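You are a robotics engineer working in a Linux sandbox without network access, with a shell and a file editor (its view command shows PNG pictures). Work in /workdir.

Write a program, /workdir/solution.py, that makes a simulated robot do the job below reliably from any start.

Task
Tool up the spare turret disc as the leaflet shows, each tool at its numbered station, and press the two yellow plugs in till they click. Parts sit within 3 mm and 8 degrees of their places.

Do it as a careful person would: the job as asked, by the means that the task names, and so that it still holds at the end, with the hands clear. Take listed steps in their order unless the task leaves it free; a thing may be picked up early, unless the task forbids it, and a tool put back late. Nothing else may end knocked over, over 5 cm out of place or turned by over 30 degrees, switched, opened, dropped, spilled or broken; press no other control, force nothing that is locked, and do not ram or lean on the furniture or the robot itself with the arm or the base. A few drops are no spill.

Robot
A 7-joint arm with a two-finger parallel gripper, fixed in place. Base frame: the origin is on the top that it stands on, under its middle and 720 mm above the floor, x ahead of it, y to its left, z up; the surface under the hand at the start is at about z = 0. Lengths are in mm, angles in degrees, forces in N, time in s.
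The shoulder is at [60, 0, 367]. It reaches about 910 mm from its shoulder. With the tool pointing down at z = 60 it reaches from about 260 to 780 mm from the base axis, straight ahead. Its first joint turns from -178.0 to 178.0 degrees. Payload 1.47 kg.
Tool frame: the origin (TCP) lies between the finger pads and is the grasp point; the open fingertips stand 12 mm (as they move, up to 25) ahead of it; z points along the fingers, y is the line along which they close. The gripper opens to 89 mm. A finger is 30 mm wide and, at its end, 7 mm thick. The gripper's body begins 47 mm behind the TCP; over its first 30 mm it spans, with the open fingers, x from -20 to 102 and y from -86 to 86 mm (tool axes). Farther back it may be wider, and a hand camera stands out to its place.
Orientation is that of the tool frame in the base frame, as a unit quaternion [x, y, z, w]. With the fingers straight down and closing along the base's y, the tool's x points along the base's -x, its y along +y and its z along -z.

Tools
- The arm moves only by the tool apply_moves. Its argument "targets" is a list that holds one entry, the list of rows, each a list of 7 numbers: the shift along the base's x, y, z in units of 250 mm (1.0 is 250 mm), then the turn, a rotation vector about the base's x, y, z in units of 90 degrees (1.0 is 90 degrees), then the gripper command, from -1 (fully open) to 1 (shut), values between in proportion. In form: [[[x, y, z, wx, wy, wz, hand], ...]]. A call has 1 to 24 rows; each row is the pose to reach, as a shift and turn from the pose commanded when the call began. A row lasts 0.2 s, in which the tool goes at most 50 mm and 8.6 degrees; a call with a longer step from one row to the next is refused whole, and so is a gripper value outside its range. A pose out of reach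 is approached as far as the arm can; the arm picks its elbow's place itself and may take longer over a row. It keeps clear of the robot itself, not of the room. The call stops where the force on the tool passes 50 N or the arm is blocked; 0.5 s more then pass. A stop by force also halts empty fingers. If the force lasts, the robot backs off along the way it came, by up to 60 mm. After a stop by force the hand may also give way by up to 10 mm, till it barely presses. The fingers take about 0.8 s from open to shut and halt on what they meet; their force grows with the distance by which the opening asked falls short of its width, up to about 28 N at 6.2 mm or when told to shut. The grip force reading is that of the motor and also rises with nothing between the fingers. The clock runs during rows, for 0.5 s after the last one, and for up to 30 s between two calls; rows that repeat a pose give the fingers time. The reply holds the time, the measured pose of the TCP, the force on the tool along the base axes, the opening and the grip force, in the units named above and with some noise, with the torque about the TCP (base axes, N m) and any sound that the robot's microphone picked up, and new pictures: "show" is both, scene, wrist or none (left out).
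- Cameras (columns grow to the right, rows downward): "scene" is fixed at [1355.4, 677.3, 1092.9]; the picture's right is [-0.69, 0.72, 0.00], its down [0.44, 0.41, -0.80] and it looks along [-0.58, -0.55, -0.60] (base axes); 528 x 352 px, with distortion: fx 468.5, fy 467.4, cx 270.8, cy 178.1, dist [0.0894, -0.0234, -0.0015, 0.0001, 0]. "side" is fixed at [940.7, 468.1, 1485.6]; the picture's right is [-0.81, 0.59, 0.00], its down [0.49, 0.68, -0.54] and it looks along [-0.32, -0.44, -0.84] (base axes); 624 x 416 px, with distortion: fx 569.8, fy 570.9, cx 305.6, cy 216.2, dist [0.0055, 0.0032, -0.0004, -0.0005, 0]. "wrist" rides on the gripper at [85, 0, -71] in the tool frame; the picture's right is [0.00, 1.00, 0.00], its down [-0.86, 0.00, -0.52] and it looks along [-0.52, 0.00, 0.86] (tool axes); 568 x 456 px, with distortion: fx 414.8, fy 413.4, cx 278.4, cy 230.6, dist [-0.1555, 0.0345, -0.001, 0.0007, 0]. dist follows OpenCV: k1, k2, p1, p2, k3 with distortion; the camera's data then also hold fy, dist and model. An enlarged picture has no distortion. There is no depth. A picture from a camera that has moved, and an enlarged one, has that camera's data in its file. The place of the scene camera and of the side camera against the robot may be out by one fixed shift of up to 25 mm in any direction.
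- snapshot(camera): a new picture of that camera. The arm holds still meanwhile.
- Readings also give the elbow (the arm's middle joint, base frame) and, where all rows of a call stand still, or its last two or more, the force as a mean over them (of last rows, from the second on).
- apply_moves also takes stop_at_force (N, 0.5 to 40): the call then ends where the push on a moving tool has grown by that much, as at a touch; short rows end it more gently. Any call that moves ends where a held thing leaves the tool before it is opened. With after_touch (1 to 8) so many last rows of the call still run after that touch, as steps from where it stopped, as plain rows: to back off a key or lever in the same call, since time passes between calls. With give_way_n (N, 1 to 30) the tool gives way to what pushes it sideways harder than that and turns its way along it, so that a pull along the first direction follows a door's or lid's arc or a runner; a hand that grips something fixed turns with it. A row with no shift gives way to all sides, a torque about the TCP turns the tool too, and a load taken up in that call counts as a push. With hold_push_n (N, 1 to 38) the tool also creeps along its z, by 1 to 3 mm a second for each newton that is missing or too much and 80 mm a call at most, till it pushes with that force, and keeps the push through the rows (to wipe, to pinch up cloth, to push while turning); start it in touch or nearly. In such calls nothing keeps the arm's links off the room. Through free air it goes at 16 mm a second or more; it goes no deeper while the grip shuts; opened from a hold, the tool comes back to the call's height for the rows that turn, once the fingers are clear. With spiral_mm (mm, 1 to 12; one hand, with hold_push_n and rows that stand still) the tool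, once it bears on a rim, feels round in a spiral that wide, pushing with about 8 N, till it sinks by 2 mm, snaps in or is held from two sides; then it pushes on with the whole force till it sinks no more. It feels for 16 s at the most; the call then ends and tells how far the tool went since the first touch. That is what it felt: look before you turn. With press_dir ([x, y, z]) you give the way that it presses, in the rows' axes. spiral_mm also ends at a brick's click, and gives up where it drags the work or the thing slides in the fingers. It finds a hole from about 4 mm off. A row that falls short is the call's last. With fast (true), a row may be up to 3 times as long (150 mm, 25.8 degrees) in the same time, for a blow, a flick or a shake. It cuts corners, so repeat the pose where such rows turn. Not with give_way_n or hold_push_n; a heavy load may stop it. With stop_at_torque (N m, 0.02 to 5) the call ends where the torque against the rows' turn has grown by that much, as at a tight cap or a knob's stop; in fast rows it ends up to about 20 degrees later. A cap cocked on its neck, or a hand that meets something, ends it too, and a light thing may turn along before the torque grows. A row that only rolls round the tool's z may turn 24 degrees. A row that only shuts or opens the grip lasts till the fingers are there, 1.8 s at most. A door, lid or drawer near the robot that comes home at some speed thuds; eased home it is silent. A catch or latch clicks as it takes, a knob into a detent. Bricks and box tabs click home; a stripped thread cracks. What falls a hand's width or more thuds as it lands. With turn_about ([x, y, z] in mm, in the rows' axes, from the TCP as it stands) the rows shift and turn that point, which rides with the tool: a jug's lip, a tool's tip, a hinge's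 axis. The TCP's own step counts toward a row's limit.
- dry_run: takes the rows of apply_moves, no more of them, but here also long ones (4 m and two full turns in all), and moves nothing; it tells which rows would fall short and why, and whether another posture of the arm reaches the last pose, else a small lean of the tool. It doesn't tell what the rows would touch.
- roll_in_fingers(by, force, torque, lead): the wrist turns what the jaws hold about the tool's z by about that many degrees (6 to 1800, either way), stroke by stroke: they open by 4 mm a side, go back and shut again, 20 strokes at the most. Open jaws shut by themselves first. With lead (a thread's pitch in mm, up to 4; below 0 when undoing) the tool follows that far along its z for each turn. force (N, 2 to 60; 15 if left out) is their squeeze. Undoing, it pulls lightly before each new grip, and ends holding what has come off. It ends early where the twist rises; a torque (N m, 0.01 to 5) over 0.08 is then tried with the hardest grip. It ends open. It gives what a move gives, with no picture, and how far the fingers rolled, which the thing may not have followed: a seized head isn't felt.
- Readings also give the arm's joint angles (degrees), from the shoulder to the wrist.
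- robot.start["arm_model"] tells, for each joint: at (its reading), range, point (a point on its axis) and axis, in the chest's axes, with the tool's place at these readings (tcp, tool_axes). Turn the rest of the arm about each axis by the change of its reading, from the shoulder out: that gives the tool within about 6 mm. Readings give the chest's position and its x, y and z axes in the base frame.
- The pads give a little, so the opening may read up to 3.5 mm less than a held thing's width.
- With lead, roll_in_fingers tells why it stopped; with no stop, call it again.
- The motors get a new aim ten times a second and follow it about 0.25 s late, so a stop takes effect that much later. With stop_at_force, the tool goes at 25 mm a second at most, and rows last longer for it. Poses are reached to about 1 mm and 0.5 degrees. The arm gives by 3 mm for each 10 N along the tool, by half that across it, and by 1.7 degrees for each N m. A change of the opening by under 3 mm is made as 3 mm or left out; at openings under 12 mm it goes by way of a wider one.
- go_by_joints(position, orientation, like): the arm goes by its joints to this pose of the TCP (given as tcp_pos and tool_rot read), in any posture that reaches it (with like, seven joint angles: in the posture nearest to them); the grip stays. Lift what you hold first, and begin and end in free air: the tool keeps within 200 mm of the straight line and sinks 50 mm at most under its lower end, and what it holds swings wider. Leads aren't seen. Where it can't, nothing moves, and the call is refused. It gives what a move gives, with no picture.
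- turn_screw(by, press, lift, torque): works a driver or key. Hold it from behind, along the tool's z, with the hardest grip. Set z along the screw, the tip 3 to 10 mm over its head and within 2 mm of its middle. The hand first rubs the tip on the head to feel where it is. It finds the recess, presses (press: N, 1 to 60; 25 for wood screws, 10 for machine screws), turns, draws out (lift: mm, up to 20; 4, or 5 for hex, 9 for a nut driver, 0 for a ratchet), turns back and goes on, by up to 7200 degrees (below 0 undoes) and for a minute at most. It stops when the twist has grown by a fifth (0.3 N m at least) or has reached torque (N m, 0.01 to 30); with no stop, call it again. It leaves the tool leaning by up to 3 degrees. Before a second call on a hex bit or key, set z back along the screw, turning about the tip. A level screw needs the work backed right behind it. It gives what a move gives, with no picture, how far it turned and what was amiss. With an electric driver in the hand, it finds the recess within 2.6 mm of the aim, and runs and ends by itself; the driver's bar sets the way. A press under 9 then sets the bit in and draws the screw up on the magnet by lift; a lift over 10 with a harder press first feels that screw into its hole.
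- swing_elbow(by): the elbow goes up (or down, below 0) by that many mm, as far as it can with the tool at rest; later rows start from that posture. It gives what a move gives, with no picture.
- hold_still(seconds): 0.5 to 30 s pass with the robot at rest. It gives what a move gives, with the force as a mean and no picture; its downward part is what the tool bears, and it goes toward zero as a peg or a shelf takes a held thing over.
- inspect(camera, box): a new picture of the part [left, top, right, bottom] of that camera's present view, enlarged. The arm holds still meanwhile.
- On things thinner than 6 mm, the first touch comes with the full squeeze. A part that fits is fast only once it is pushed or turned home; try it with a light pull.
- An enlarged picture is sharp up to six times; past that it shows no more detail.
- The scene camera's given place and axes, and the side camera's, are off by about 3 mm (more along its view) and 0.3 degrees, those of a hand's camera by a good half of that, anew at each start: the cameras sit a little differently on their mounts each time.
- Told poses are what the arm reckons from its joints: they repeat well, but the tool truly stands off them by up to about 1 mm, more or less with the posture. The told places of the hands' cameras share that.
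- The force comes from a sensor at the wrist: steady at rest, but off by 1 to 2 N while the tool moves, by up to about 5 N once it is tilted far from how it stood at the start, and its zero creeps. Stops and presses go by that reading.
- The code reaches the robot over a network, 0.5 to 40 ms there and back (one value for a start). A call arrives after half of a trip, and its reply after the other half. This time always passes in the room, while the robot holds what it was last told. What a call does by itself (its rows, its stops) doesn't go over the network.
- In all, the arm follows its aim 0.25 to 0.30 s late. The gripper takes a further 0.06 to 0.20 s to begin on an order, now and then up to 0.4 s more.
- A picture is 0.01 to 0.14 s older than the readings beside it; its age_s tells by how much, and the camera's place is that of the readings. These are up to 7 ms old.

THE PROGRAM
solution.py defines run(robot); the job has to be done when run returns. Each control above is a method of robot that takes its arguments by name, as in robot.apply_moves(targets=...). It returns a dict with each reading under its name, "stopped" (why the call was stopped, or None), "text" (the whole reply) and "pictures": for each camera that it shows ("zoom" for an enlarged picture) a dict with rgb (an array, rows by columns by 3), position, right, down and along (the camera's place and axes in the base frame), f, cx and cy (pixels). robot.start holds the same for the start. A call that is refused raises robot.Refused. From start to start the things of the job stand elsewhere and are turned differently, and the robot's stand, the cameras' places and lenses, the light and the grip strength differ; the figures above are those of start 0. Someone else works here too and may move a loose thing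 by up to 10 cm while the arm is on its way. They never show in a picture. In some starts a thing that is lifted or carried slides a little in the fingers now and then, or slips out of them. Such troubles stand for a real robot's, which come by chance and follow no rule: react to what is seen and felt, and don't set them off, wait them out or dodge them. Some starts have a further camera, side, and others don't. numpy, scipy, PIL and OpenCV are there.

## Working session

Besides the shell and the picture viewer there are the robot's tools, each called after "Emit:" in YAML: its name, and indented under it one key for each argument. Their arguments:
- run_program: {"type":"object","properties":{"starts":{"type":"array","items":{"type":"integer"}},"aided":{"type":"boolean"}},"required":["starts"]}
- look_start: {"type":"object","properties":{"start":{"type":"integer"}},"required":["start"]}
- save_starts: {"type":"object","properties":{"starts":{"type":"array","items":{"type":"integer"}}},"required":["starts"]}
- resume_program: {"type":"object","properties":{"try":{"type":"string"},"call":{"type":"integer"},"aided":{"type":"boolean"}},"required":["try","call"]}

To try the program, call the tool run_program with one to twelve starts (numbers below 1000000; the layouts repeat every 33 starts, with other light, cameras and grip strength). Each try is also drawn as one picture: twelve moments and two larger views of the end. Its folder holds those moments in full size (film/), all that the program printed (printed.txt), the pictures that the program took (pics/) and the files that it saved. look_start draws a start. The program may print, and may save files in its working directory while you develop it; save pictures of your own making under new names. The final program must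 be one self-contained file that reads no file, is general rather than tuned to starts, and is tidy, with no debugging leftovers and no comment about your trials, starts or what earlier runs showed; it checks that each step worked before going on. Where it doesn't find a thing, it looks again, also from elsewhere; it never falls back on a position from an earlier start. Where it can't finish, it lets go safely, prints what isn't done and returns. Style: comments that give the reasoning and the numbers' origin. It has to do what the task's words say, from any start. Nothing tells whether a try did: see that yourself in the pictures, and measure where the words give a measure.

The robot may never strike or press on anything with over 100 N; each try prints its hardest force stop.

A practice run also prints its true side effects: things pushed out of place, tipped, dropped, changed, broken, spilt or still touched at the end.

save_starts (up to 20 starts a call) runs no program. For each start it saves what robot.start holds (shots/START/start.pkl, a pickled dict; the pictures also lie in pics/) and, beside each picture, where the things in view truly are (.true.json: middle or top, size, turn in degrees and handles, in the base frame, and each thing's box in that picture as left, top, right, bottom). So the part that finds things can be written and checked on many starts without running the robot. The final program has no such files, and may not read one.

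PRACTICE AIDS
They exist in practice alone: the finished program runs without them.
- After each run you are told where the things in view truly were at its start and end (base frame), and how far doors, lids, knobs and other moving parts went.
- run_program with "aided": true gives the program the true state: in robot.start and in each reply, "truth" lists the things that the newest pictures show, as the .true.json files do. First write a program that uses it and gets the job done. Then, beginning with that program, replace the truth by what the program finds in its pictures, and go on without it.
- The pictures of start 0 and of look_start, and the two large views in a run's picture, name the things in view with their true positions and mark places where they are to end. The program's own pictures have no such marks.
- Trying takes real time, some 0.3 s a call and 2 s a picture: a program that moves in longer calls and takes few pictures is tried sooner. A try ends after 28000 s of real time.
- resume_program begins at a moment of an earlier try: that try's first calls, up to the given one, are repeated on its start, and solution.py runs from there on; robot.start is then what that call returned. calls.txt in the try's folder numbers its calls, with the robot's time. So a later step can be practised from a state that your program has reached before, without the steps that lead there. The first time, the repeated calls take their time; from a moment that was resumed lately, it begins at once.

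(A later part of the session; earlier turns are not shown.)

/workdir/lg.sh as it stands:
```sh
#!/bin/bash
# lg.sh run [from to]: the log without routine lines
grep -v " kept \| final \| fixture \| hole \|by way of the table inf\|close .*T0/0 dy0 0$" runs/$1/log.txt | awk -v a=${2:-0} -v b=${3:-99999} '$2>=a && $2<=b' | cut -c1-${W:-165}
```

```bash
cd /workdir && cat src/30_vision.py && cat devlib.py && cat t16.py t7.py
```

```text
# -------------------------------------------------------------------- seeing

CAMERA_MOUNT = pose((85, 0, -71), turn(Y, -31) @ turn(Z, 90))  # as told; axes: right, down, along


class Camera:
    """The hand camera's lens, and what has been learnt of it: its true seat, and the colour of wood."""

    def __init__(self, shot):
        self.height, self.width = shot["rgb"].shape[:2]
        self.f, self.centre = np.array([shot["f"], shot.get("fy", shot["f"])]), np.array([shot["cx"], shot["cy"]])
        self.dist = np.array(shot.get("dist", np.zeros(5)), float)
        pixels = np.dstack(np.meshgrid(np.arange(self.width), np.arange(self.height))).reshape(-1, 1, 2)
        lens = np.array([[self.f[0], 0, self.centre[0]], [0, self.f[1], self.centre[1]], [0, 0, 1]])
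        flat = cv2.undistortPointsIter(pixels.astype(float), lens, self.dist, None, None, (cv2.TERM_CRITERIA_COUNT, 20, 0))
        self.rays = np.float32(np.dstack([flat.reshape(self.height, self.width, 2), np.ones((self.height, self.width))]))
        self.seat = np.eye(4)
        self.woods = [(5.0, 0.12, 0.31)]  # see log_colours

    def project(self, points):
        return np.stack(self.columns_and_rows(points), -1)

    def columns_and_rows(self, points):
        """Where points in the camera's frame show; what is behind it lands far outside."""
        depth = np.maximum(points[..., 2], 1.0)
        x, y = points[..., 0] / depth, points[..., 1] / depth
        k1, k2, p1, p2, k3 = self.dist
        r2 = np.minimum(x * x + y * y, 2.0)
        scale = 1 + r2 * (k1 + r2 * (k2 + r2 * k3)) + 2 * (p1 * y + p2 * x)
        return (x * scale + p2 * r2) * self.f[0] + self.centre[0], (y * scale + p1 * r2) * self.f[1] + self.centre[1]


def log_colours(rgb):
    """Brightness, red against green and green against blue, as logarithms; the 20 damps grain in the dark."""
    r, g, b = np.moveaxis(np.log(rgb + 20), -1, 0)
    return np.stack([(r + g + b) / 3, r - g, g - b], -1)


class Picture:
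    """A picture of the hand camera, with the hand as it then stood."""

    def __init__(self, camera, shot, gap):
        self.camera, self.rgb = camera, shot["rgb"]
        axes = np.column_stack([shot["right"], shot["down"], shot["along"]])
        self.told = pose(shot["position"], Rotation.from_matrix(axes).as_matrix())
        self.hand = Body(hand_shape(round(gap)), self.told @ inverse(CAMERA_MOUNT))
        self.smooth = cv2.GaussianBlur(self.rgb.astype(np.float32), (0, 0), 0.8)
        # Exposure and white balance float, so colours are taken against the table's wood.
        some = log_colours(self.smooth[::4, ::4]).reshape(-1, 3)
        self.wood = np.float32(np.median(camera.woods, axis=0))
        for spread in ((0.6, 0.15, 0.13), (0.3, 0.07, 0.09)):  # paper is 0.23 bluer, and so stays out
            wooden = (abs(some - self.wood) < spread).all(1)
            if wooden.mean() > 0.04:
                self.wood = np.median(some[wooden], axis=0)
        camera.woods.append(self.wood)

    @property
    def pose(self):
        return self.told @ self.camera.seat

    @property
    def eye(self):
        return self.pose[:3, 3]

    def pixels(self, points):
        return self.camera.project(place(inverse(self.pose), points))


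def likelihoods(colours):
    """Log density of each finish at each colour, over a floor that stands for glints and stray things."""
    fits, channels = np.full((len(FINISHES), len(colours)), -1.5, np.float32), colours.T.copy()
    for fit, looks in zip(fits, FINISHES.values()):
        for mean, spread in np.float32(looks)[..., None]:
            np.maximum(fit, -0.5 * (((channels - mean) / spread) ** 2).sum(0) - np.log(spread).sum(), out=fit)
    return fits


class Window:
    """A picture, or its part round a place, beside what the known bodies would show there.

    `gain[paint]` tells for each pixel how much better that paint explains it than they do.
    """

    def __init__(self, picture, bodies, about=None, radius=0, cells=150):
        self.picture, camera = picture, picture.camera
        low, high = np.zeros(2), np.array([camera.width, camera.height])
        if about is not None:
            ball = picture.pixels(about + radius * DIRECTIONS)
            low, high = np.clip(ball.min(0), 0, high - 1), np.clip(ball.max(0), 1, high)
        self.range = 1.0 if about is None else norm(about - picture.eye)
        self.stride = int(np.ceil((high - low).max() / cells))
        self.low = low.astype(int)
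        self.cut = tuple(slice(a, int(np.ceil(b)), self.stride) for a, b in zip(self.low[::-1], high[::-1]))
        rays = camera.rays[self.cut]
        self.size = np.array(rays.shape[1::-1])
        self.depth = np.full(self.size.prod(), 1e5, np.float32)
        self.paint = np.full(self.size.prod(), PAINT["any"], np.uint8)
        self._draw([picture.hand, *bodies], rays.reshape(-1, 3))
        # Where two paints meet, the pixels are a blend and tell nothing.
        labels, brush = self.paint.reshape(rays.shape[:2]), np.ones((3 if self.stride > 1 else 4,) * 2)
        self.telling = ((cv2.erode(labels, brush) == cv2.dilate(labels, brush)) & (labels != PAINT["any"])).ravel()

    def _draw(self, bodies, rays):
        ways = unit(rays)
        for body in bodies:
            camera = inverse(body.pose) @ self.picture.pose
            R, eye = camera[:3, :3], camera[:3, 3]
            for piece in body.shape.pieces:
                to = np.float32((piece.middle - eye) @ R)
                slack = to @ to - piece.radius ** 2
                near = np.flatnonzero(ways @ to > (np.sqrt(slack) if slack > 0 else -np.inf))
                for some in in_lots(near, 2000):
                    turned = rays[some] @ R.T
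                    depth, entries = piece.cast(eye, turned)
                    front = depth < self.depth[some]
                    self.depth[some[front]] = depth[front]
                    paints = piece.paints[entries[:, front].argmax(0)]
                    self.paint[some[front]] = body.shape.marked(eye + depth[front, None] * turned[front], paints)

    def colours(self):
        return log_colours(self.picture.smooth[self.cut]).reshape(-1, 3) - self.picture.wood

    @cached_property
    def gain(self):
        fits = likelihoods(self.colours())
        known = np.take_along_axis(fits, self.paint[None], 0)
        # Each paint is judged by how far it falls short of the best, and by no more than a factor of e**4.
        floor = np.maximum(known, fits[[PAINT[kind.paint] for kind in KINDS]].max(0)) - 4
        gain = np.minimum(np.maximum(fits, floor) - np.maximum(known, floor), 4) / 4
        gain[PAINT["any"]] = 0
        return np.float16(gain * self.telling)

    def look_up(self, points):
        """For points in the camera's frame: their cells, and which of them lie open to view."""
        column, row = (np.rint((at - low) / self.stride).astype(int)
                       for at, low in zip(self.picture.camera.columns_and_rows(points), self.low))
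        inside = (column >= 0) & (column < self.size[0]) & (row >= 0) & (row < self.size[1])
        index = (row * self.size[0] + column) * inside
        return index, inside & (points[..., 2] < self.depth[index] + 4)


def windows_on(pictures, bodies, about, radius, most=5):
    """Windows round a place, of the pictures that show most of it."""
    def shown(picture):
        ball = picture.pixels(about + 0.5 * radius * DIRECTIONS)
        return ((ball > 0) & (ball < picture.rgb.shape[1::-1])).all(1).mean()

    nearest = sorted((p for p in pictures if shown(p) > 0.25), key=lambda p: norm(p.eye - about))
    windows = [Window(picture, bodies, about, radius) for picture in nearest[:most + 4]]
    core = about + 0.4 * radius * DIRECTIONS
    core[:, 2] = abs(core[:, 2])

    def worth(window):
        index, shows = window.look_up(place(inverse(window.picture.pose), core))
        return (shows & window.telling[index]).mean() / norm(window.picture.eye - about)

    return sorted(windows, key=worth, reverse=True)[:most]


def evidence(shape, poses, windows, every=1):
    """For each pose: the area (mm2, summed over the windows) that speaks for it less the area that
    speaks against it, and the whole area that was in view."""
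    points, normals, paints, areas = shape.skin
    points, normals, paints = points[::every], normals[::every], paints[::every]
    total, seen = np.zeros((2, len(poses)))
    back = inverse(poses)
    for window in windows:
        eye = place(back, window.picture.eye)
        facing = (eye @ normals.T - (points * normals).sum(1)) / norm(eye - shape.middle)[:, None]
        shown = areas[((eye - shape.middle) @ DIRECTIONS.T).argmax(1), ::every] * np.maximum(facing, 0) * every
        some = np.flatnonzero(shown > 0)
        k, j = np.divmod(some, len(points))
        seen_at = place(inverse(window.picture.pose) @ poses, points).reshape(-1, 3).take(some, axis=0)
        index, shows = window.look_up(seen_at)
        weight = shown.take(some) * (window.range / norm(seen_at)) ** 2 * (shows & window.telling[index])
        total += np.bincount(k, weight * window.gain[paints[j], index], len(poses))
        seen += np.bincount(k, weight, len(poses))
    return total, seen


def agreement_of(body, windows):
    """The share of the body's seen area that speaks for it (below 0: against it), and that area."""
    total, seen = evidence(body.shape, body.pose[None], windows)
    return total[0] / (seen[0] + 1), seen[0]


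def as_matrix(spread):
    return np.diag(spread) if np.ndim(spread) == 1 else spread


def climb(shape, seeds, windows, spread, settle=lambda poses: poses, oddness=lambda poses: 0):
    """Random hill climbing from several poses at once, in ever smaller steps; the weaker ones drop out.

    `spread` is the first size of the steps (see fit_edges); `settle` sets poses down.
    Returns the best pose, its evidence, and the share of its area that agrees.
    """
    random = np.random.default_rng(0)
    for size in np.geomspace(1, 0.12, 9):
        steps = random.normal(size=(len(seeds), 28, 6)) * size
        steps[:, 0] = 0
        steps[:, 1:10, 3:] = 0
        steps = steps @ as_matrix(spread).T
        tries = settle(nudged(seeds[:, None], place(seeds, shape.middle)[:, None], steps).reshape(-1, 4, 4))
        total, seen = evidence(shape, tries, windows, 2 if size > 0.4 else 1)
        total -= oddness(tries) * abs(total)
        best = total.reshape(len(seeds), -1).argmax(1) + 28 * np.arange(len(seeds))
        best = best[np.argsort(-total[best])][:max(2, len(seeds) * 3 // 4)]
        seeds = tries[best]
    return seeds[0], total[best[0]], total[best[0]] / (seen[best[0]] + 1)


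def edge_terms(body, window, reach):
    """Matches the body's edges to colour steps up to `reach` pixels to their side.

    Returns for each edge point the pixels that it should move, how clear that step is, how much edge it
    stands for, its place in the camera's frame, and how many pixels a shift by 1 mm along each axis is worth.
    """
    picture, project = window.picture, window.picture.camera.project
    points, ways, lengths = body.shape.seen_edges(place(inverse(body.pose), picture.eye))
    to_camera = inverse(picture.pose) @ body.pose
    points, ways = place(to_camera, points), ways @ to_camera[:3, :3].T
    pixels = project(points)
    along = project(points + 0.1 * ways) - pixels
    across = unit(along)[:, ::-1] * [1, -1]
    keep = np.ones(len(points), bool)
    for side in (-1, 1):  # both sides of the edge must be clear of the fingers and of nearer things
        aside = np.column_stack([across, 0 * lengths]) * points[:, 2:] * side * (reach + 2) / picture.camera.f[0]
        keep &= window.look_up((points + aside) * (1 - 8 / points[:, 2:]))[1]
    keep &= window.look_up(points)[1]
    points, pixels, across, spans = points[keep], pixels[keep], across[keep], (10 * norm(along) * lengths)[keep]
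    if not keep.any():
        return spans, spans, spans, points, points
    steps = np.arange(-reach - 1.5, reach + 1.6, 0.5)
    profile = 0
    for beside in (-1, 0, 1):
        spots = np.float32(pixels[:, None] + steps[:, None] * across[:, None] + beside * across[:, None, ::-1] * [1, -1])
        profile += cv2.remap(picture.smooth, spots[..., 0], spots[..., 1], cv2.INTER_LINEAR, None, cv2.BORDER_REPLICATE) / 3
    rise, steps = norm(profile[:, 2:] - profile[:, :-2]), steps[2:-2]
    before, here, after = rise[:, :-2], rise[:, 1:-1], rise[:, 2:]
    contrast = here * (here >= before) * (here >= after) / (profile[:, 2:-2].mean(-1) + 40)
    best = np.arange(len(rise)), (np.minimum(contrast, 0.18) * np.exp(-(steps / (0.85 * reach)) ** 2)).argmax(1)
    bend = np.minimum(before[best] - 2 * here[best] + after[best], -1e-6)
    moves = steps[best[1]] + np.clip(0.25 * (before[best] - after[best]) / bend, -0.25, 0.25)
    rates = np.column_stack([((project(points + 0.1 * axis) - pixels) * across).sum(1) * 10 for axis in (X, Y, Z)])
    return moves, np.clip((contrast[best] - 0.02) / 0.07, 0, 1), np.minimum(spans / 4, 1), points, rates


def fit_edges(body, windows, spread, reaches=(6, 4, 3, 2, 2), seat_spread=(0,) * 6):
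    """Moves the body till its edges lie on those of the pictures (Gauss-Newton with a robust loss).

    `spread` is how far it is expected to move along and about the base's axes, or a 6x6 matrix
    whose columns are such moves.  With `seat_spread` the camera's seat is corrected as well.
    Returns the fitted body, the share of clear edges that match, and the pose's 6x6 covariance.
    """
    camera = windows[0].picture.camera
    freedom = np.zeros((12, 12))
    freedom[:6, :6] = as_matrix(spread)
    freedom[6:, 6:] = as_matrix(seat_spread)
    gone = np.zeros(12)
    for reach in reaches:
        terms = []
        for window in windows:
            *found, points, rates = edge_terms(body, window, reach)
            R = window.picture.pose[:3, :3]
            levers = place(window.picture.pose, points) - body.middle
            terms.append(np.column_stack([*found, rates @ R.T, np.radians(np.cross(levers, rates @ R.T)),
                                          -rates, -np.radians(np.cross(points, rates))]))
        terms = np.vstack(terms)
        (moves, clear, sizes), J = terms[:, :3].T, terms[:, 3:] @ freedom
        step = np.zeros(12)
        for _ in range(6):
            # Neighbouring points err alike, so each counts as a measurement good to 1.5 pixels only.
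            trust = clear * sizes / (1 + ((moves - J @ step) / (0.3 * reach)) ** 2) / 1.5 ** 2
            doubt = np.linalg.inv(J.T @ (J * trust[:, None]) + np.eye(12))
            step = doubt @ (J.T @ (trust * moves) - gone)
        gone += step
        twist = freedom @ step
        body = Body(body.shape, nudged(body.pose, body.middle, twist[:6]))
        camera.seat = camera.seat @ pose(twist[6:9], turn(twist[9:]))
    matched = (clear * sizes) @ (abs(moves - J @ step) < 0.8) / (sizes.sum() + 1)
    return body, matched, (freedom @ doubt @ freedom.T)[:6, :6]


def seat_camera(pictures, body, windows_for):
    """Finds how the camera truly sits on the hand, and returns the body fitted with that.

    The open fingers tell its shift.  A body seen with the hand turned several ways tells its tilt.
    """
    camera, pads, seats = pictures[0].camera, open_pads(), []
    for picture in pictures:
        camera.seat = np.eye(4)
        fit_edges(Body(pads, picture.hand.pose), [Window(picture, [])], np.zeros(6), (16, 12, 8, 5, 3, 2), (3, 3, 6, 0, 0, 0))
        seats.append(camera.seat)
    camera.seat = np.median(seats, axis=0)
    tilts = np.zeros((6, 6))  # about the finger tips, which so stay where they were seen
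    tilts[:, 3:] = 0.3 * np.vstack([np.radians(np.cross(place(inverse(CAMERA_MOUNT), (-15, 0, 10)), np.eye(3))).T, np.eye(3)])
    return fit_edges(body, windows_for(), (3, 3, 1, 0, 0, 2), (10, 8, 6, 4, 3, 2, 2), tilts)[0]


def plan_view(windows, cells, heights, paints):
    """For each paint and height, the mean gain over a grid of places."""
    points = np.float32([np.dstack([cells, np.full(cells.shape[:2], height)]) for height in heights])
    total, count = np.zeros((len(paints), *points.shape[:-1]), np.float32), np.full(points.shape[:-1], 0.7, np.float32)
    for window in windows:
        for k, layer in enumerate(points):
            index, shows = window.look_up(place(inverse(window.picture.pose), layer))
            shows &= window.telling[index]
            total[:, k] += window.gain[[PAINT[paint] for paint in paints]][:, index] * shows
            count[k] += shows
    return total / count


def cells_over(low, high, step):
    return np.dstack(np.meshgrid(np.arange(low[0], high[0], step), np.arange(low[1], high[1], step), indexing="ij"))


def peaks(values, cells, least):
    """Places where the values are greatest in their neighbourhood, the greatest first."""
    top = (values >= cv2.dilate(values, np.ones((7, 7)))) & (values > least)
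    return cells[top][np.argsort(-values[top])]
import pickle,time,glob,os,sys
for _f in sorted(glob.glob('/workdir/src/[1-9][05]_*.py')):
    exec(compile(open(_f).read(),_f,'exec'))
def sheet(ims,cols,out='v/m.png',names=None):
    H=max(i.shape[0] for i in ims); W=max(i.shape[1] for i in ims)
    rows=(len(ims)+cols-1)//cols; M=np.zeros((rows*H,cols*W,3),np.uint8)
    for k,i in enumerate(ims):
        M[k//cols*H:k//cols*H+i.shape[0],k%cols*W:k%cols*W+i.shape[1]]=i
        if names: cv2.putText(M,str(names[k]),(k%cols*W+3,k//cols*H+14),0,0.45,(255,0,0),1)
    cv2.imwrite(out,M[...,::-1])
SH={'round':ROUND,'brass':SLEEVE,'spot':SPOT_DRILL,'twist':TWIST_DRILL,'countersink':COUNTERSINK,'thread':TAP,'square':SQUARE,'yellow':PLUG}
def load(run):
    L=pickle.load(open(f'/workdir/runs/{run}/log.pkl','rb')); cam=Camera(L[0]['pic'])
    P={e['tag']:Picture(cam,e['pic'],e['state']['finger_gap']) for e in L}
    th={(t['name'],tuple(t['centre'])):t for e in L for t in e['truth'] or []}
    return cam,P,list(th.values())
def true_bodies(th):
    c=lambda n:np.array([t['centre'] for t in th if n in t['name']])
    yaw=[t['yaw'] for t in th if 'twist' in t['name']][0]+180; R=turn(Z,yaw)
    D=(c('twist')[0]+R@[181,6,0])*[1,1,0]
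    B=[Body(Shape([block((-550,550),(-460,260),(-30,0),'wood')]),pose(D,R)),Body(MOUNT,np.eye(4)),Body(DISC,pose(D,R@turn(Z,90))),Body(HOLDER_RACK,pose(D+R@[285,30,0],R)),Body(TOOL_RACK,pose(D+R@[-265,30,0],R)),Body(TOOL_LIST,pose(D+R@[-230,-370,0],R))]
    for t in th:
        if t['name']=='leaflet':
            Q=turn(Z,t['yaw']+180); B.append(Body(LEAFLET,pose(np.array(t['centre'])*[1,1,0]+Q@[0,96.5,0],Q)))
        elif t['tilt'] in (0,180):
            S=SH[t['name'].split()[0]]; Q=turn(Z,t['yaw'])@turn(X,t['tilt']); B.append(Body(S,pose(t['centre']-Q@S.middle,Q)))
    return B
def draw(p,bodies,s=1,col=(0,255,0)):
    im=cv2.resize(p.rgb,None,fx=s,fy=s,interpolation=cv2.INTER_CUBIC) if s!=1 else p.rgb.copy()
    for b in bodies:
        P,_,_=b.shape.seen_edges(place(inverse(b.pose),p.eye))
        for u in p.pixels(place(b.pose,P)):
            if abs(u).max()<3000: cv2.circle(im,tuple(((u+.5)*s*8-4).astype(int)),5,col,-1,cv2.LINE_AA,3)
    return im
fmt=_fmt; np.set_printoptions(suppress=True,linewidth=200)
import json
def shot(run,n):
    f=sorted(glob.glob(f'/workdir/runs/{run}/pics/*_wrist.json'),key=lambda f:int(f.split('/')[-1].split('_')[0]))[n]
    j=json.load(open(f)); j['rgb']=cv2.imread(f[:-4]+'png')[...,::-1].copy(); return j
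def unpack(e):
    if isinstance(e[0],str): return Body(SHAPES[e[0]],e[1])
    l,w,_=e[0]; return Body(Shape([block((-l,l),(-w,w),(-30,0),'wood')]),e[1])
def kept(run,n):
    d=pickle.load(open(glob.glob(f'/workdir/runs/{run}/kept/{n:03d}_*')[0],'rb'))
    cam=Camera(shot(run,1)); cam.seat=d['seat']; cam.woods=[d['wood']]*99
    sc=Scene(); sc.fixtures=[unpack(e) for e in d['fixtures']]; sc.table=sc.fixtures[1]; sc.disc=Body(DISC,d['disc'])
    sc.loose=[unpack(e) for e in d['loose']]; sc.seated={k:unpack(e) for k,e in enumerate(d['seated'])}
    d['held']=d['held'] and unpack(d['held'])
    return sc,[Picture(cam,shot(run,k),g) for k,g in d['shots']],d
def seat6(cam): return np.r_[cam.seat[:3,3],rotation_vector(cam.seat[:3,:3])].round(2)
def crop(p,at,r=60,size=300,im=None):
    at=np.array(at,float); u=p.pixels(at); s=414*r/norm(at-p.eye)
    if not(0<u[0]<568 and 0<u[1]<456): return None
    im=p.rgb if im is None else im; k=im.shape[0]/456; u=(u+.5)*k; s*=k
    return cv2.warpAffine(im,np.array([[size/2/s,0,size/2-u[0]*size/2/s],[0,size/2/s,size/2-u[1]*size/2/s]]),(size,size),flags=cv2.INTER_CUBIC)
def crops(pics,at,r=60,size=300,B=None): return [i for i in (crop(p,at,r,size,draw(p,B,3) if B else None) for p in pics) if i is not None]
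def offline_job(sc,start):
    class A: pass
    j=Job.__new__(Job); j.scene=sc; j.arm=A(); j.arm.held=None; j.arm.kinematics=Kinematics(pickle.load(open(f'/workdir/shots/{start}/start.pkl','rb'))); j.setbacks=[]; j.random=np.random.default_rng(0); j.pressed=set()
    return j
from devlib import *
def held_ids(run,t0,t1): return [int(l.split()[3]) for l in open(f'runs/{run}/log.txt') if ' kept ' in l and ' held ' in l and t0<=float(l.split()[1])<=t1]
if __name__=='__main__':
  ims=[]
  for run,t in (('023_start7',670.4),('025_start31',784.9),('024_start18',749.7),('025_start32',635.2),('024_start24',396),('025_start32',602.1)):
    n=held_ids(run,t-.1,t+.1)[0]; print(run,n)
    sc,pics,d=kept(run,n); p=pics[0]
    ims.append(draw(p,[Body(d['held'].shape,p.hand.pose@d['held'].pose)],2)[100:800,300:850])
  sheet(ims,3)
from devlib import *
import devlib; _STATE=devlib._STATE
class A: pass
for f in sorted(glob.glob('runs/014_start0/kept/*held*'))[int(sys.argv[1])::2]:
    n=int(os.path.basename(f)[:3]); sc,pics,d=kept('014_start0',n)
    j=A(); j.scene=sc; j.arm=A(); j.arm.held=d['held']; j.arm.gap=pics[0].hand and d['shots'][0][1]
    _STATE['last']=d['truth']; devlib._LOG=sys.stdout; _STATE['calls']=n; t=time.time(); print(d['held'].shape.name[:6],end=' ')
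    Job.see_held(j,pics[0]); _STATE['t']=time.time()-t
```

```bash
cd /workdir && cat src/10_geom.py
```

```text
import itertools
import re
from collections import Counter
from dataclasses import dataclass, field
from functools import cached_property, lru_cache, partial

import cv2
import numpy as np
from scipy.spatial.transform import Rotation, Slerp

# Lengths are in mm, angles in degrees, forces in N.  A pose is a 4x4 matrix.

# ------------------------------------------------------------------ geometry

X, Y, Z = np.eye(3)


def pose(at=(0, 0, 0), rot=np.eye(3)):
    """One pose, or a stack of them."""
    at = np.asarray(at, float)
    T = np.zeros((*np.broadcast_shapes(at.shape[:-1], rot.shape[:-2]), 4, 4))
    T[..., :3, :3], T[..., :3, 3], T[..., 3, 3] = rot, at, 1
    return T


def turn(axis, angle=1.0):
    """The rotation about `axis` by `angle` times its length; either may be a stack."""
    vector = np.asarray(axis, float) * np.asarray(angle, float)[..., None]
    return Rotation.from_rotvec(vector.reshape(-1, 3), degrees=True).as_matrix().reshape(*vector.shape, 3)


def rotation_vector(R):
    return Rotation.from_matrix(R).as_rotvec(degrees=True)


def swing(a, b):
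    """The least rotation that takes the unit vector a to b."""
    axis = np.cross(a, b)
    return turn(unit(axis) if norm(axis) > 1e-6 else Y, angle_between(a, b))


def inverse(T):
    back = np.swapaxes(T[..., :3, :3], -1, -2)
    return pose(-(back @ T[..., :3, 3:])[..., 0], back)


def place(T, points):
    """Points as the pose, or each pose of a stack, puts them."""
    points = np.asarray(points, float)
    if points.ndim == 1:
        return T[..., :3, :3] @ points + T[..., :3, 3]
    return points @ np.swapaxes(T[..., :3, :3], -1, -2) + T[..., None, :3, 3]


def nudged(T, about, twist):
    """The pose turned round the point `about` by the rotation vector twist[3:] and shifted by twist[:3]."""
    R = turn(twist[..., 3:])
    return pose(about + twist[..., :3] - (R @ about[..., None])[..., 0], R) @ T


def raised(T, by):
    return pose(np.multiply.outer(by, Z)) @ T


def norm(v):
    return np.sqrt(np.einsum("...k,...k", v, v))


def unit(v):
    return v / np.maximum(norm(v), 1e-9)[..., None]


def angle_between(a, b):
    return np.degrees(np.arccos(np.clip((a * b).sum(-1), -1, 1)))


def heading(v):
    return np.degrees(np.arctan2(v[..., 1], v[..., 0]))


def wrap(angle):
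    return (angle + 180) % 360 - 180


def grid(*axes):
    return np.array(list(itertools.product(*axes)), float)


def in_lots(items, size):
    """Splits an array evenly, so that what is worked out for each lot stays small."""
    return np.array_split(items, -(-len(items) // size)) if len(items) else []


def ring(radius, z, at=(0, 0), n=24):
    a = (np.arange(n) + 0.5) * 2 * np.pi / n
    return np.column_stack([at[0] + radius * np.cos(a), at[1] + radius * np.sin(a), np.full(n, z)])


def spread_directions(n):
    """Unit vectors spread evenly over the sphere, on a golden-angle spiral."""
    z, a = 1 - (2 * np.arange(n) + 1) / n, np.arange(n) * np.pi * (3 - 5 ** 0.5)
    return np.column_stack([np.sqrt(1 - z * z) * np.cos(a), np.sqrt(1 - z * z) * np.sin(a), z])


DIRECTIONS = spread_directions(160)


class Piece:
    """A convex solid: a skin over a stack of rings, each counter-clockwise from above.

    `paints` names the finish of the bottom, of each band between two rings, and of the top.
    """
    bulge = 1.0

    def __init__(self, rings, paints):
        self.rings = rings = np.asarray(rings, float)
        paints = [paints] * (len(rings) + 1) if isinstance(paints, str) else paints
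        ahead = np.roll(rings, -1, axis=1)
        quads = np.stack([rings[:-1], ahead[:-1], ahead[1:], rings[1:]], axis=2)
        self.normals = unit(np.cross(ahead[1:] - rings[:-1], rings[1:] - ahead[:-1]))
        self.caps = [unit(np.cross(r[1] - r[0], r[2] - r[1])) * s for r, s in ((rings[0], -1), (rings[-1], 1))]
        self.faces = [(rings[0][::-1], self.caps[0], paints[0]), (rings[-1], self.caps[1], paints[-1])]
        for band, normals, paint in zip(quads, self.normals, paints[1:]):
            self.faces += [(quad, normal, paint) for quad, normal in zip(band, normals)]
        self.planes = np.array([[*normal, -normal @ corners[0]] for corners, normal, _ in self.faces])
        self.paints = np.array([PAINT[paint] for *_, paint in self.faces])
        self.corners = rings.reshape(-1, 3)
        self.middle = self.corners.mean(0)
        self.radius = norm(self.corners - self.middle).max()

    def distance(self, points):
        """Signed distance; too small off the edges, which errs on the safe side."""
        return (self.planes[:, :3] @ points.reshape(-1, 3).T + self.planes[:, 3:]).max(0).reshape(points.shape[:-1])

    def cast(self, starts, rays):
        """How many of its lengths each ray goes till it meets the piece (inf if never), and each face's plane."""
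        rate = self.planes[:, :3] @ np.atleast_2d(rays).T + 1e-12
        reach = -(self.planes[:, :3] @ np.atleast_2d(starts).T + self.planes[:, 3:]) / rate
        entries = np.where(rate < 0, reach, -np.inf)
        near, far = entries.max(0), np.where(rate > 0, reach, np.inf).min(0)
        return np.where((near < far) & (near > 0), near, np.inf), entries

    def edges(self):
        """Each edge's two ends and the normals of the two faces that meet there."""
        count = self.rings.shape[1]
        around = [np.tile(self.caps[0], (count, 1)), *self.normals, np.tile(self.caps[1], (count, 1))]
        for k, corners in enumerate(self.rings):
            corners = corners + (corners - corners.mean(0)) * (self.bulge - 1)
            yield from zip(corners, np.roll(corners, -1, axis=0), around[k], around[k + 1])
        for k, normals in enumerate(self.normals):
            yield from zip(self.rings[k], self.rings[k + 1], normals, np.roll(normals, 1, axis=0))


class Lathe(Piece):
    """A convex turned solid, from its outline as (radius, height) pairs."""
    bulge = 1 / np.cos(np.pi / 24)  # puts the middles of a ring's 24 sides on the true circle

    def __init__(self, outline, paints, at=(0, 0)):
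        super().__init__([ring(r, z, at) for r, z in outline], paints)
        self.at = at
        outline = np.array(outline, float)
        out = unit(np.diff(outline, axis=0)[:, ::-1] * [1, -1])
        self.lines = [(*n, -n @ p) for n, p in zip(out, outline)]
        self.low, self.high = outline[0, 1], outline[-1, 1]

    def distance(self, points):
        r, z = np.hypot(points[..., 0] - self.at[0], points[..., 1] - self.at[1]), points[..., 2]
        d = np.maximum(self.low - z, z - self.high)
        for nr, nz, offset in self.lines:
            d = np.maximum(d, nr * r + nz * z + offset)
        return d


def prism(outline, low, high, paints):
    return Piece([[(x, y, z) for x, y in outline] for z in (low, high)], paints)


def rectangle(xs, ys, z):
    return [(xs[0], ys[0], z), (xs[1], ys[0], z), (xs[1], ys[1], z), (xs[0], ys[1], z)]


def block(xs, ys, zs, paints):
    return Piece([rectangle(xs, ys, z) for z in zs], paints)


@dataclass
class Mark:
    """A round patch on an upper face: a screw head, a chamfer or, with a depth, a hole."""
    at: tuple
    radius: float
    paint: str
    depth: float = 0

    def covers(self, points):
        off = points - self.at
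        return (norm(off[..., :2]) < self.radius) & (abs(off[..., 2]) < 1)


class Shape:
    """Convex pieces and marks, with the points on their edges and faces that pictures are matched to."""

    def __init__(self, pieces, marks=(), step=2.5):
        self.pieces, self.marks, self.step = pieces, marks, step
        self.corners = np.vstack([p.corners for p in pieces])
        self.middle = (self.corners.min(0) + self.corners.max(0)) / 2
        self.radius = norm(self.corners - self.middle).max()

    def distance(self, points):
        return np.min([p.distance(points) for p in self.pieces], axis=0)

    def hidden(self, points, ways):
        """Which points the shape itself hides from someone looking back along `ways`."""
        steps = np.geomspace(1.2, 2 * self.radius, 14)
        return self.distance(points[..., None, :] + steps[:, None] * ways[..., None, :]).min(-1) < -0.25

    def marked(self, points, paints):
        for mark in self.marks:
            paints = np.where(mark.covers(points), PAINT[mark.paint], paints)
        return paints

    def surface(self, count, paints):
        """Evenly strewn points of the outside: places, normals, paints, and the area that each stands for."""
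        fans = [(corners[0], b, c, normal, np.full(3, PAINT[paint])) for piece in self.pieces
                for corners, normal, paint in piece.faces if paint in paints for b, c in zip(corners[1:], corners[2:])]
        a, b, c, normals, paints = np.array(fans).transpose(1, 0, 2)
        areas = np.cumsum(norm(np.cross(b - a, c - a))) / 2
        along = (np.arange(count) + 0.5) / count * areas[-1]
        k = np.searchsorted(areas, along)
        out = np.sqrt((areas[k] - along) / np.diff(areas, prepend=0)[k])[:, None]
        across = (np.arange(count) * 0.618034 % 1)[:, None]
        points = a[k] + out * ((b - a)[k] + across * (c - b)[k])
        keep = self.distance(points + 0.3 * normals[k]) > 0
        paints = self.marked(points, paints[k, 0].astype(int))
        return points[keep], normals[k][keep], paints[keep], areas[-1] / count

    @cached_property
    def skin(self):
        """The surface points, and for each of DIRECTIONS the area that they show to it unhidden."""
        points, normals, paints, area = self.surface(520, set(PAINT) - {"any"})
        return points, normals, paints, area * ~np.array([self.hidden(points, way[None]) for way in DIRECTIONS])

    @cached_property
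    def shell(self):
        """Points along the edges and over the faces, about 4 mm apart, for telling what it would touch."""
        edges = [np.linspace(a, b, int(norm(b - a) / 4) + 2) for piece in self.pieces for a, b, *_ in piece.edges()]
        points = np.vstack([self.corners, *edges, self.surface(700, PAINT)[0]])
        points = points[np.unique(points // 3, axis=0, return_index=True)[1]]
        return points[self.distance(points) > -0.5]

    @cached_property
    def edge_rows(self):
        edges = [edge for piece in self.pieces if piece.faces[1][2] != "any" for edge in piece.edges()]
        for mark in self.marks:
            rim = ring(mark.radius * Lathe.bulge, mark.at[2], mark.at)
            edges += [(a, b, Z, Z) for a, b in zip(rim, np.roll(rim, -1, axis=0))]
        rows = []
        for a, b, one, other in edges:
            length = norm(b - a)
            count = int(length / self.step + 0.71) or 1
            # Facets of a round face meet at 15 degrees; they show as an edge only in outline.
            crease = not 1e-3 < angle_between(one, other) < 20
            rows += [[*(a + (b - a) * (k + 0.5) / count), *((b - a) / length), *one, *other, crease, length / count]
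                     for k in range(count)]
        return np.array(rows)

    def seen_edges(self, eye):
        """Points, directions and lengths of the edges that show from `eye`, in the shape's frame."""
        rows = self.edge_rows
        ways = unit(eye - rows[:, :3])
        one, other = (ways * rows[:, 6:9]).sum(1), (ways * rows[:, 9:12]).sum(1)
        shows = (one * other < 0) | ((rows[:, 12] > 0) & (np.maximum(one, other) > 0))
        rows, ways = rows[shows], ways[shows]
        rows = rows[~self.hidden(rows[:, :3], ways)]
        return rows[:, :3], rows[:, 3:6], rows[:, 13]


@dataclass(eq=False)
class Body:
    """A shape at a pose.  A body that has moved is replaced by a new one."""
    shape: Shape
    pose: np.ndarray
    agreement: float = 1.0  # how well the pictures bore it out
    patches: dict = field(default_factory=dict)

    @property
    def middle(self):
        return place(self.pose, self.shape.middle)

    def patch(self, margin):
        """Its height on a 1 mm grid, widened by `margin` (narrowed if below 0), and that grid's first cell."""
        if 0 not in self.patches:
            corners = place(self.pose, self.shape.corners)[:, :2]
            low, high = np.floor(corners.min(0)).astype(int), np.ceil(corners.max(0)).astype(int) + 1
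            sky = 1000.0
            starts = place(inverse(self.pose), np.dstack([*np.mgrid[low[0]:high[0], low[1]:high[1]], np.full(high - low, sky)]))
            down = -self.pose[2, :3]
            fall = np.concatenate([np.min([piece.cast(some, down)[0] for piece in self.shape.pieces], axis=0)
                                   for some in in_lots(starts.reshape(-1, 3), 4000)]).reshape(high - low).clip(max=sky)
            heights = sky - fall
            for mark in self.shape.marks:
                heights[mark.covers(starts + fall[..., None] * down)] -= mark.depth
            self.patches[0] = heights.astype(np.float32), low
        if margin not in self.patches:
            (heights, low), pad = self.patches[0], abs(margin)
            brush = cv2.getStructuringElement(cv2.MORPH_ELLIPSE, (2 * pad + 1,) * 2)
            self.patches[margin] = (cv2.dilate if margin > 0 else cv2.erode)(np.pad(heights, pad), brush), low - pad
        return self.patches[margin]


class Relief:
    """The height of some bodies over the table.

    Near things the hand only ever moves straight up and down, so whatever is above it is clear all the way.
    """

    def __init__(self, bodies, margin=0):
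        patches = [body.patch(margin) for body in bodies if body.shape.corners[:, 2].max() > 0]  # all but the table
        bounds = np.array([end for patch, low in patches for end in (low, low + patch.shape)] or [(0, 0)])
        self.low = bounds.min(0) - 1  # a rim of bare table stands for all that lies outside
        self.heights = np.zeros(bounds.max(0) + 1 - self.low, np.float32)
        for patch, low in patches:
            there = self.heights[tuple(map(slice, low - self.low, low - self.low + patch.shape))]
            np.maximum(there, patch, out=there)

    def under(self, points):
        cells = [(points[..., k] + (0.5 - self.low[k])).astype(int) for k in (0, 1)]
        return self.heights.take(np.ravel_multi_index(cells, self.heights.shape, mode="clip"))

    def room(self, points):
        """How far a cloud of points, or each of a stack, can sink before it touches."""
        return (points[..., 2] - self.under(points)).min(-1)
```

```bash
cd /workdir && python3 t16.py && for r in "023_start7 660 700" "025_start31 775 815" "024_start18 740 780" "025_start32 625 660"; do set -- $r; echo "== $1"; W=210 ./lg.sh $1 $2 $3; done
```

```text
023_start7 85
025_start31 97
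024_start18 97
025_start32 79
024_start24 44
025_start32 74
== 023_start7
400  660.1 hover [-0.3 0.3 0.0] 0.64 0.94 523.39 thread[63.0, -286.0, 56.0] y180 T0
402  665.2 gap 12.10 [0.5 0.0 -0.1]
406  670.4 held (0.33 (0.68 332.89)) choice 0 0.00 moved [0.2 0.2 0.1] 0.46 ERR [1.3 -0.1 23.7] T0/0
408  671.5 held (0.41 (0.50 420.91)) choice 0 0.00 moved [0.1 0.1 -0.0] 0.25 ERR [1.2 -0.1 23.5] T0/0
409  672.6 aim [-0.2 -0.6] short 0.30
410  674.5   .. stops so far: 1, the hardest at 50 N stopped in row 2: the force on the tool changed by as much as was asked; the commanded pose now lies on the row's line, as far along as the tool got
410  674.5 left 23.15 brass [389.0, -279.0, 77.0] y-37 T0 round [390.0, -280.0, 52.0] y141 T0 thread[389.0, -279.0, 134.0] y171 T0
411  677.0 left after twist 23.05
412  679.5 left after twist 23.15
415  682.6 after False 0.76 343.47 brass [389.0, -279.0, 77.0] y-39 T0 round [390.0, -280.0, 52.0] y141 T0 thread[389.0, -279.0, 107.0] y171 T0
419  687.9 claimed thread tap at station 7
419  687.9 ==== twist drill at station 3
423  696.2     close twist drill [ 119 -286   66] e[1.0 0.3 0.8] T0/0 dy0 (741.22 0.67 0.65)
423  696.2 direct 0.81
423  696.2 grasp 12 [5.3 0.0 70.3] lean 7.50 7.50 gap 30.00 30.00 short 0.00 [-78 10 -0 157 -1 21 -3] [-61 2 -0 153 -0 33 -1]
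425  699.9 hover [-0.6 0.4 0.0] 0.61 0.70 688.00 twist [119.0, -286.0, 66.0] y180 T0
== 025_start31
436  779.8 gap 12.00 [-0.1 -0.0 -0.1]
440  784.9 held (0.43 (0.17 475.90)) choice 0 0.00 moved [0.2 -0.0 -0.4] 0.42 ERR [-1.1 -0.2 23.9] T0/1
442  786.1 held (0.45 (0.10 466.39)) choice 21 0.08 moved [0.1 -0.1 -13.0] 0.72 ERR [0.2 -0.4 11.1] T0/1
443  787.3 aim [0.3 -0.3] short 0.00
444  790.8 left 10.97 spot d[399.0, -190.0, 121.0] y-165 T1 brass [399.0, -190.0, 77.0] y-107 T0 round [400.0, -190.0, 52.0] y-75 T0
445  793.4 left after twist 10.47
446  796.0 left after twist 10.47
449  799.2 after False 0.48 223.65 spot d[399.0, -191.0, 96.0] y-166 T0 brass [399.0, -191.0, 77.0] y-105 T0 round [400.0, -190.0, 52.0] y-75 T0
453  804.5 claimed spot drill at station 1
453  804.5 ==== thread tap at station 7
457  812.4     close twist drill [ 219 -286   66] e[-0.1 -0.5 0.7] T0/0 dy0 (762.15 0.65 0.55)
457  812.4     close thread tap [ 163 -286   56] e[0.0 -0.3 1.6] T0/0 dy0 (916.89 0.89 0.62)
457  812.4 direct 0.77
457  812.4 grasp 12 [0.0 -0.0 68.6] lean 0.00 0.00 gap 30.00 30.00 short 0.00 [-70 9 -0 162 -0 9 -41] [-33 26 0 119 0 35 -3]
== 024_start18
443  743.4 gap 11.90 [0.2 0.0 0.1]
447  749.7 held (0.32 (0.65 397.99)) choice 0 0.00 moved [0.4 -0.1 -0.3] 2.92 ERR 
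449  750.9 held (0.22 (0.46 406.57)) choice 10 0.04 moved [-1.2 1.0 -3.4] -13.83 ERR 
450  752.3 aim [-8.0 4.3] short 0.00
451  754.8 left 18.00 round [390.0, -230.0, 52.0] y-171 T0 brass [391.0, -230.0, 77.0] y99 T0 thread[386.0, -228.0, 133.0] y-74 T21
452  757.4 left after twist 8.99
453  759.9 left after twist 0.29
456  763.0 after True -0.19 340.00 round [390.0, -230.0, 52.0] y-170 T0 brass [391.0, -231.0, 77.0] y100 T0
461  769.4     close thread tap [ 347 -195   56] e[-3.6 0.5 -0.4] T89/90 dy0 (1958.20 0.82 0.46)
461  769.4 ==== thread tap at station 7
465  776.9     close thread tap [ 347 -195   56] e[-0.4 -0.3 0.0] T90/90 dy0 (1802.81 0.92 0.64)
465  776.9 direct 7.69
465  776.9 by way of the table 7.69 7.69
465  776.9 by way of the table 7.69 7.69
465  776.9 by way of the table 7.69 7.69
465  776.9 grasp 12 [-25.0 -0.0 47.3] lean 23.11 67.50 gap 17.00 30.00 short 19.59 [-28 22 -3 135 -10 46 -12] [-3 50 -9 96 -32 93 154]
== 025_start32
347  629.5 gap 11.90 [-0.4 0.0 -0.5]
351  635.2 held (0.31 (0.25 362.93)) choice 0 0.00 moved [-0.5 -0.3 0.5] 0.48 ERR 
353  636.4 held (0.19 (0.00 358.71)) choice 0 0.00 moved [-0.3 0.2 0.2] -0.89 ERR 
354  637.5 aim [-0.7 -0.5] short 7.72
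355  638.5   .. stopped in row 3: the held thing left the tool; the commanded pose is now the measured one
355  638.5 TROUBLE the spot drill slipped out of the fingers
360  644.5     close MISSING spot drill [272.0, -222.0, 79.0] T51
360  644.5 ==== spot drill at station 1
```

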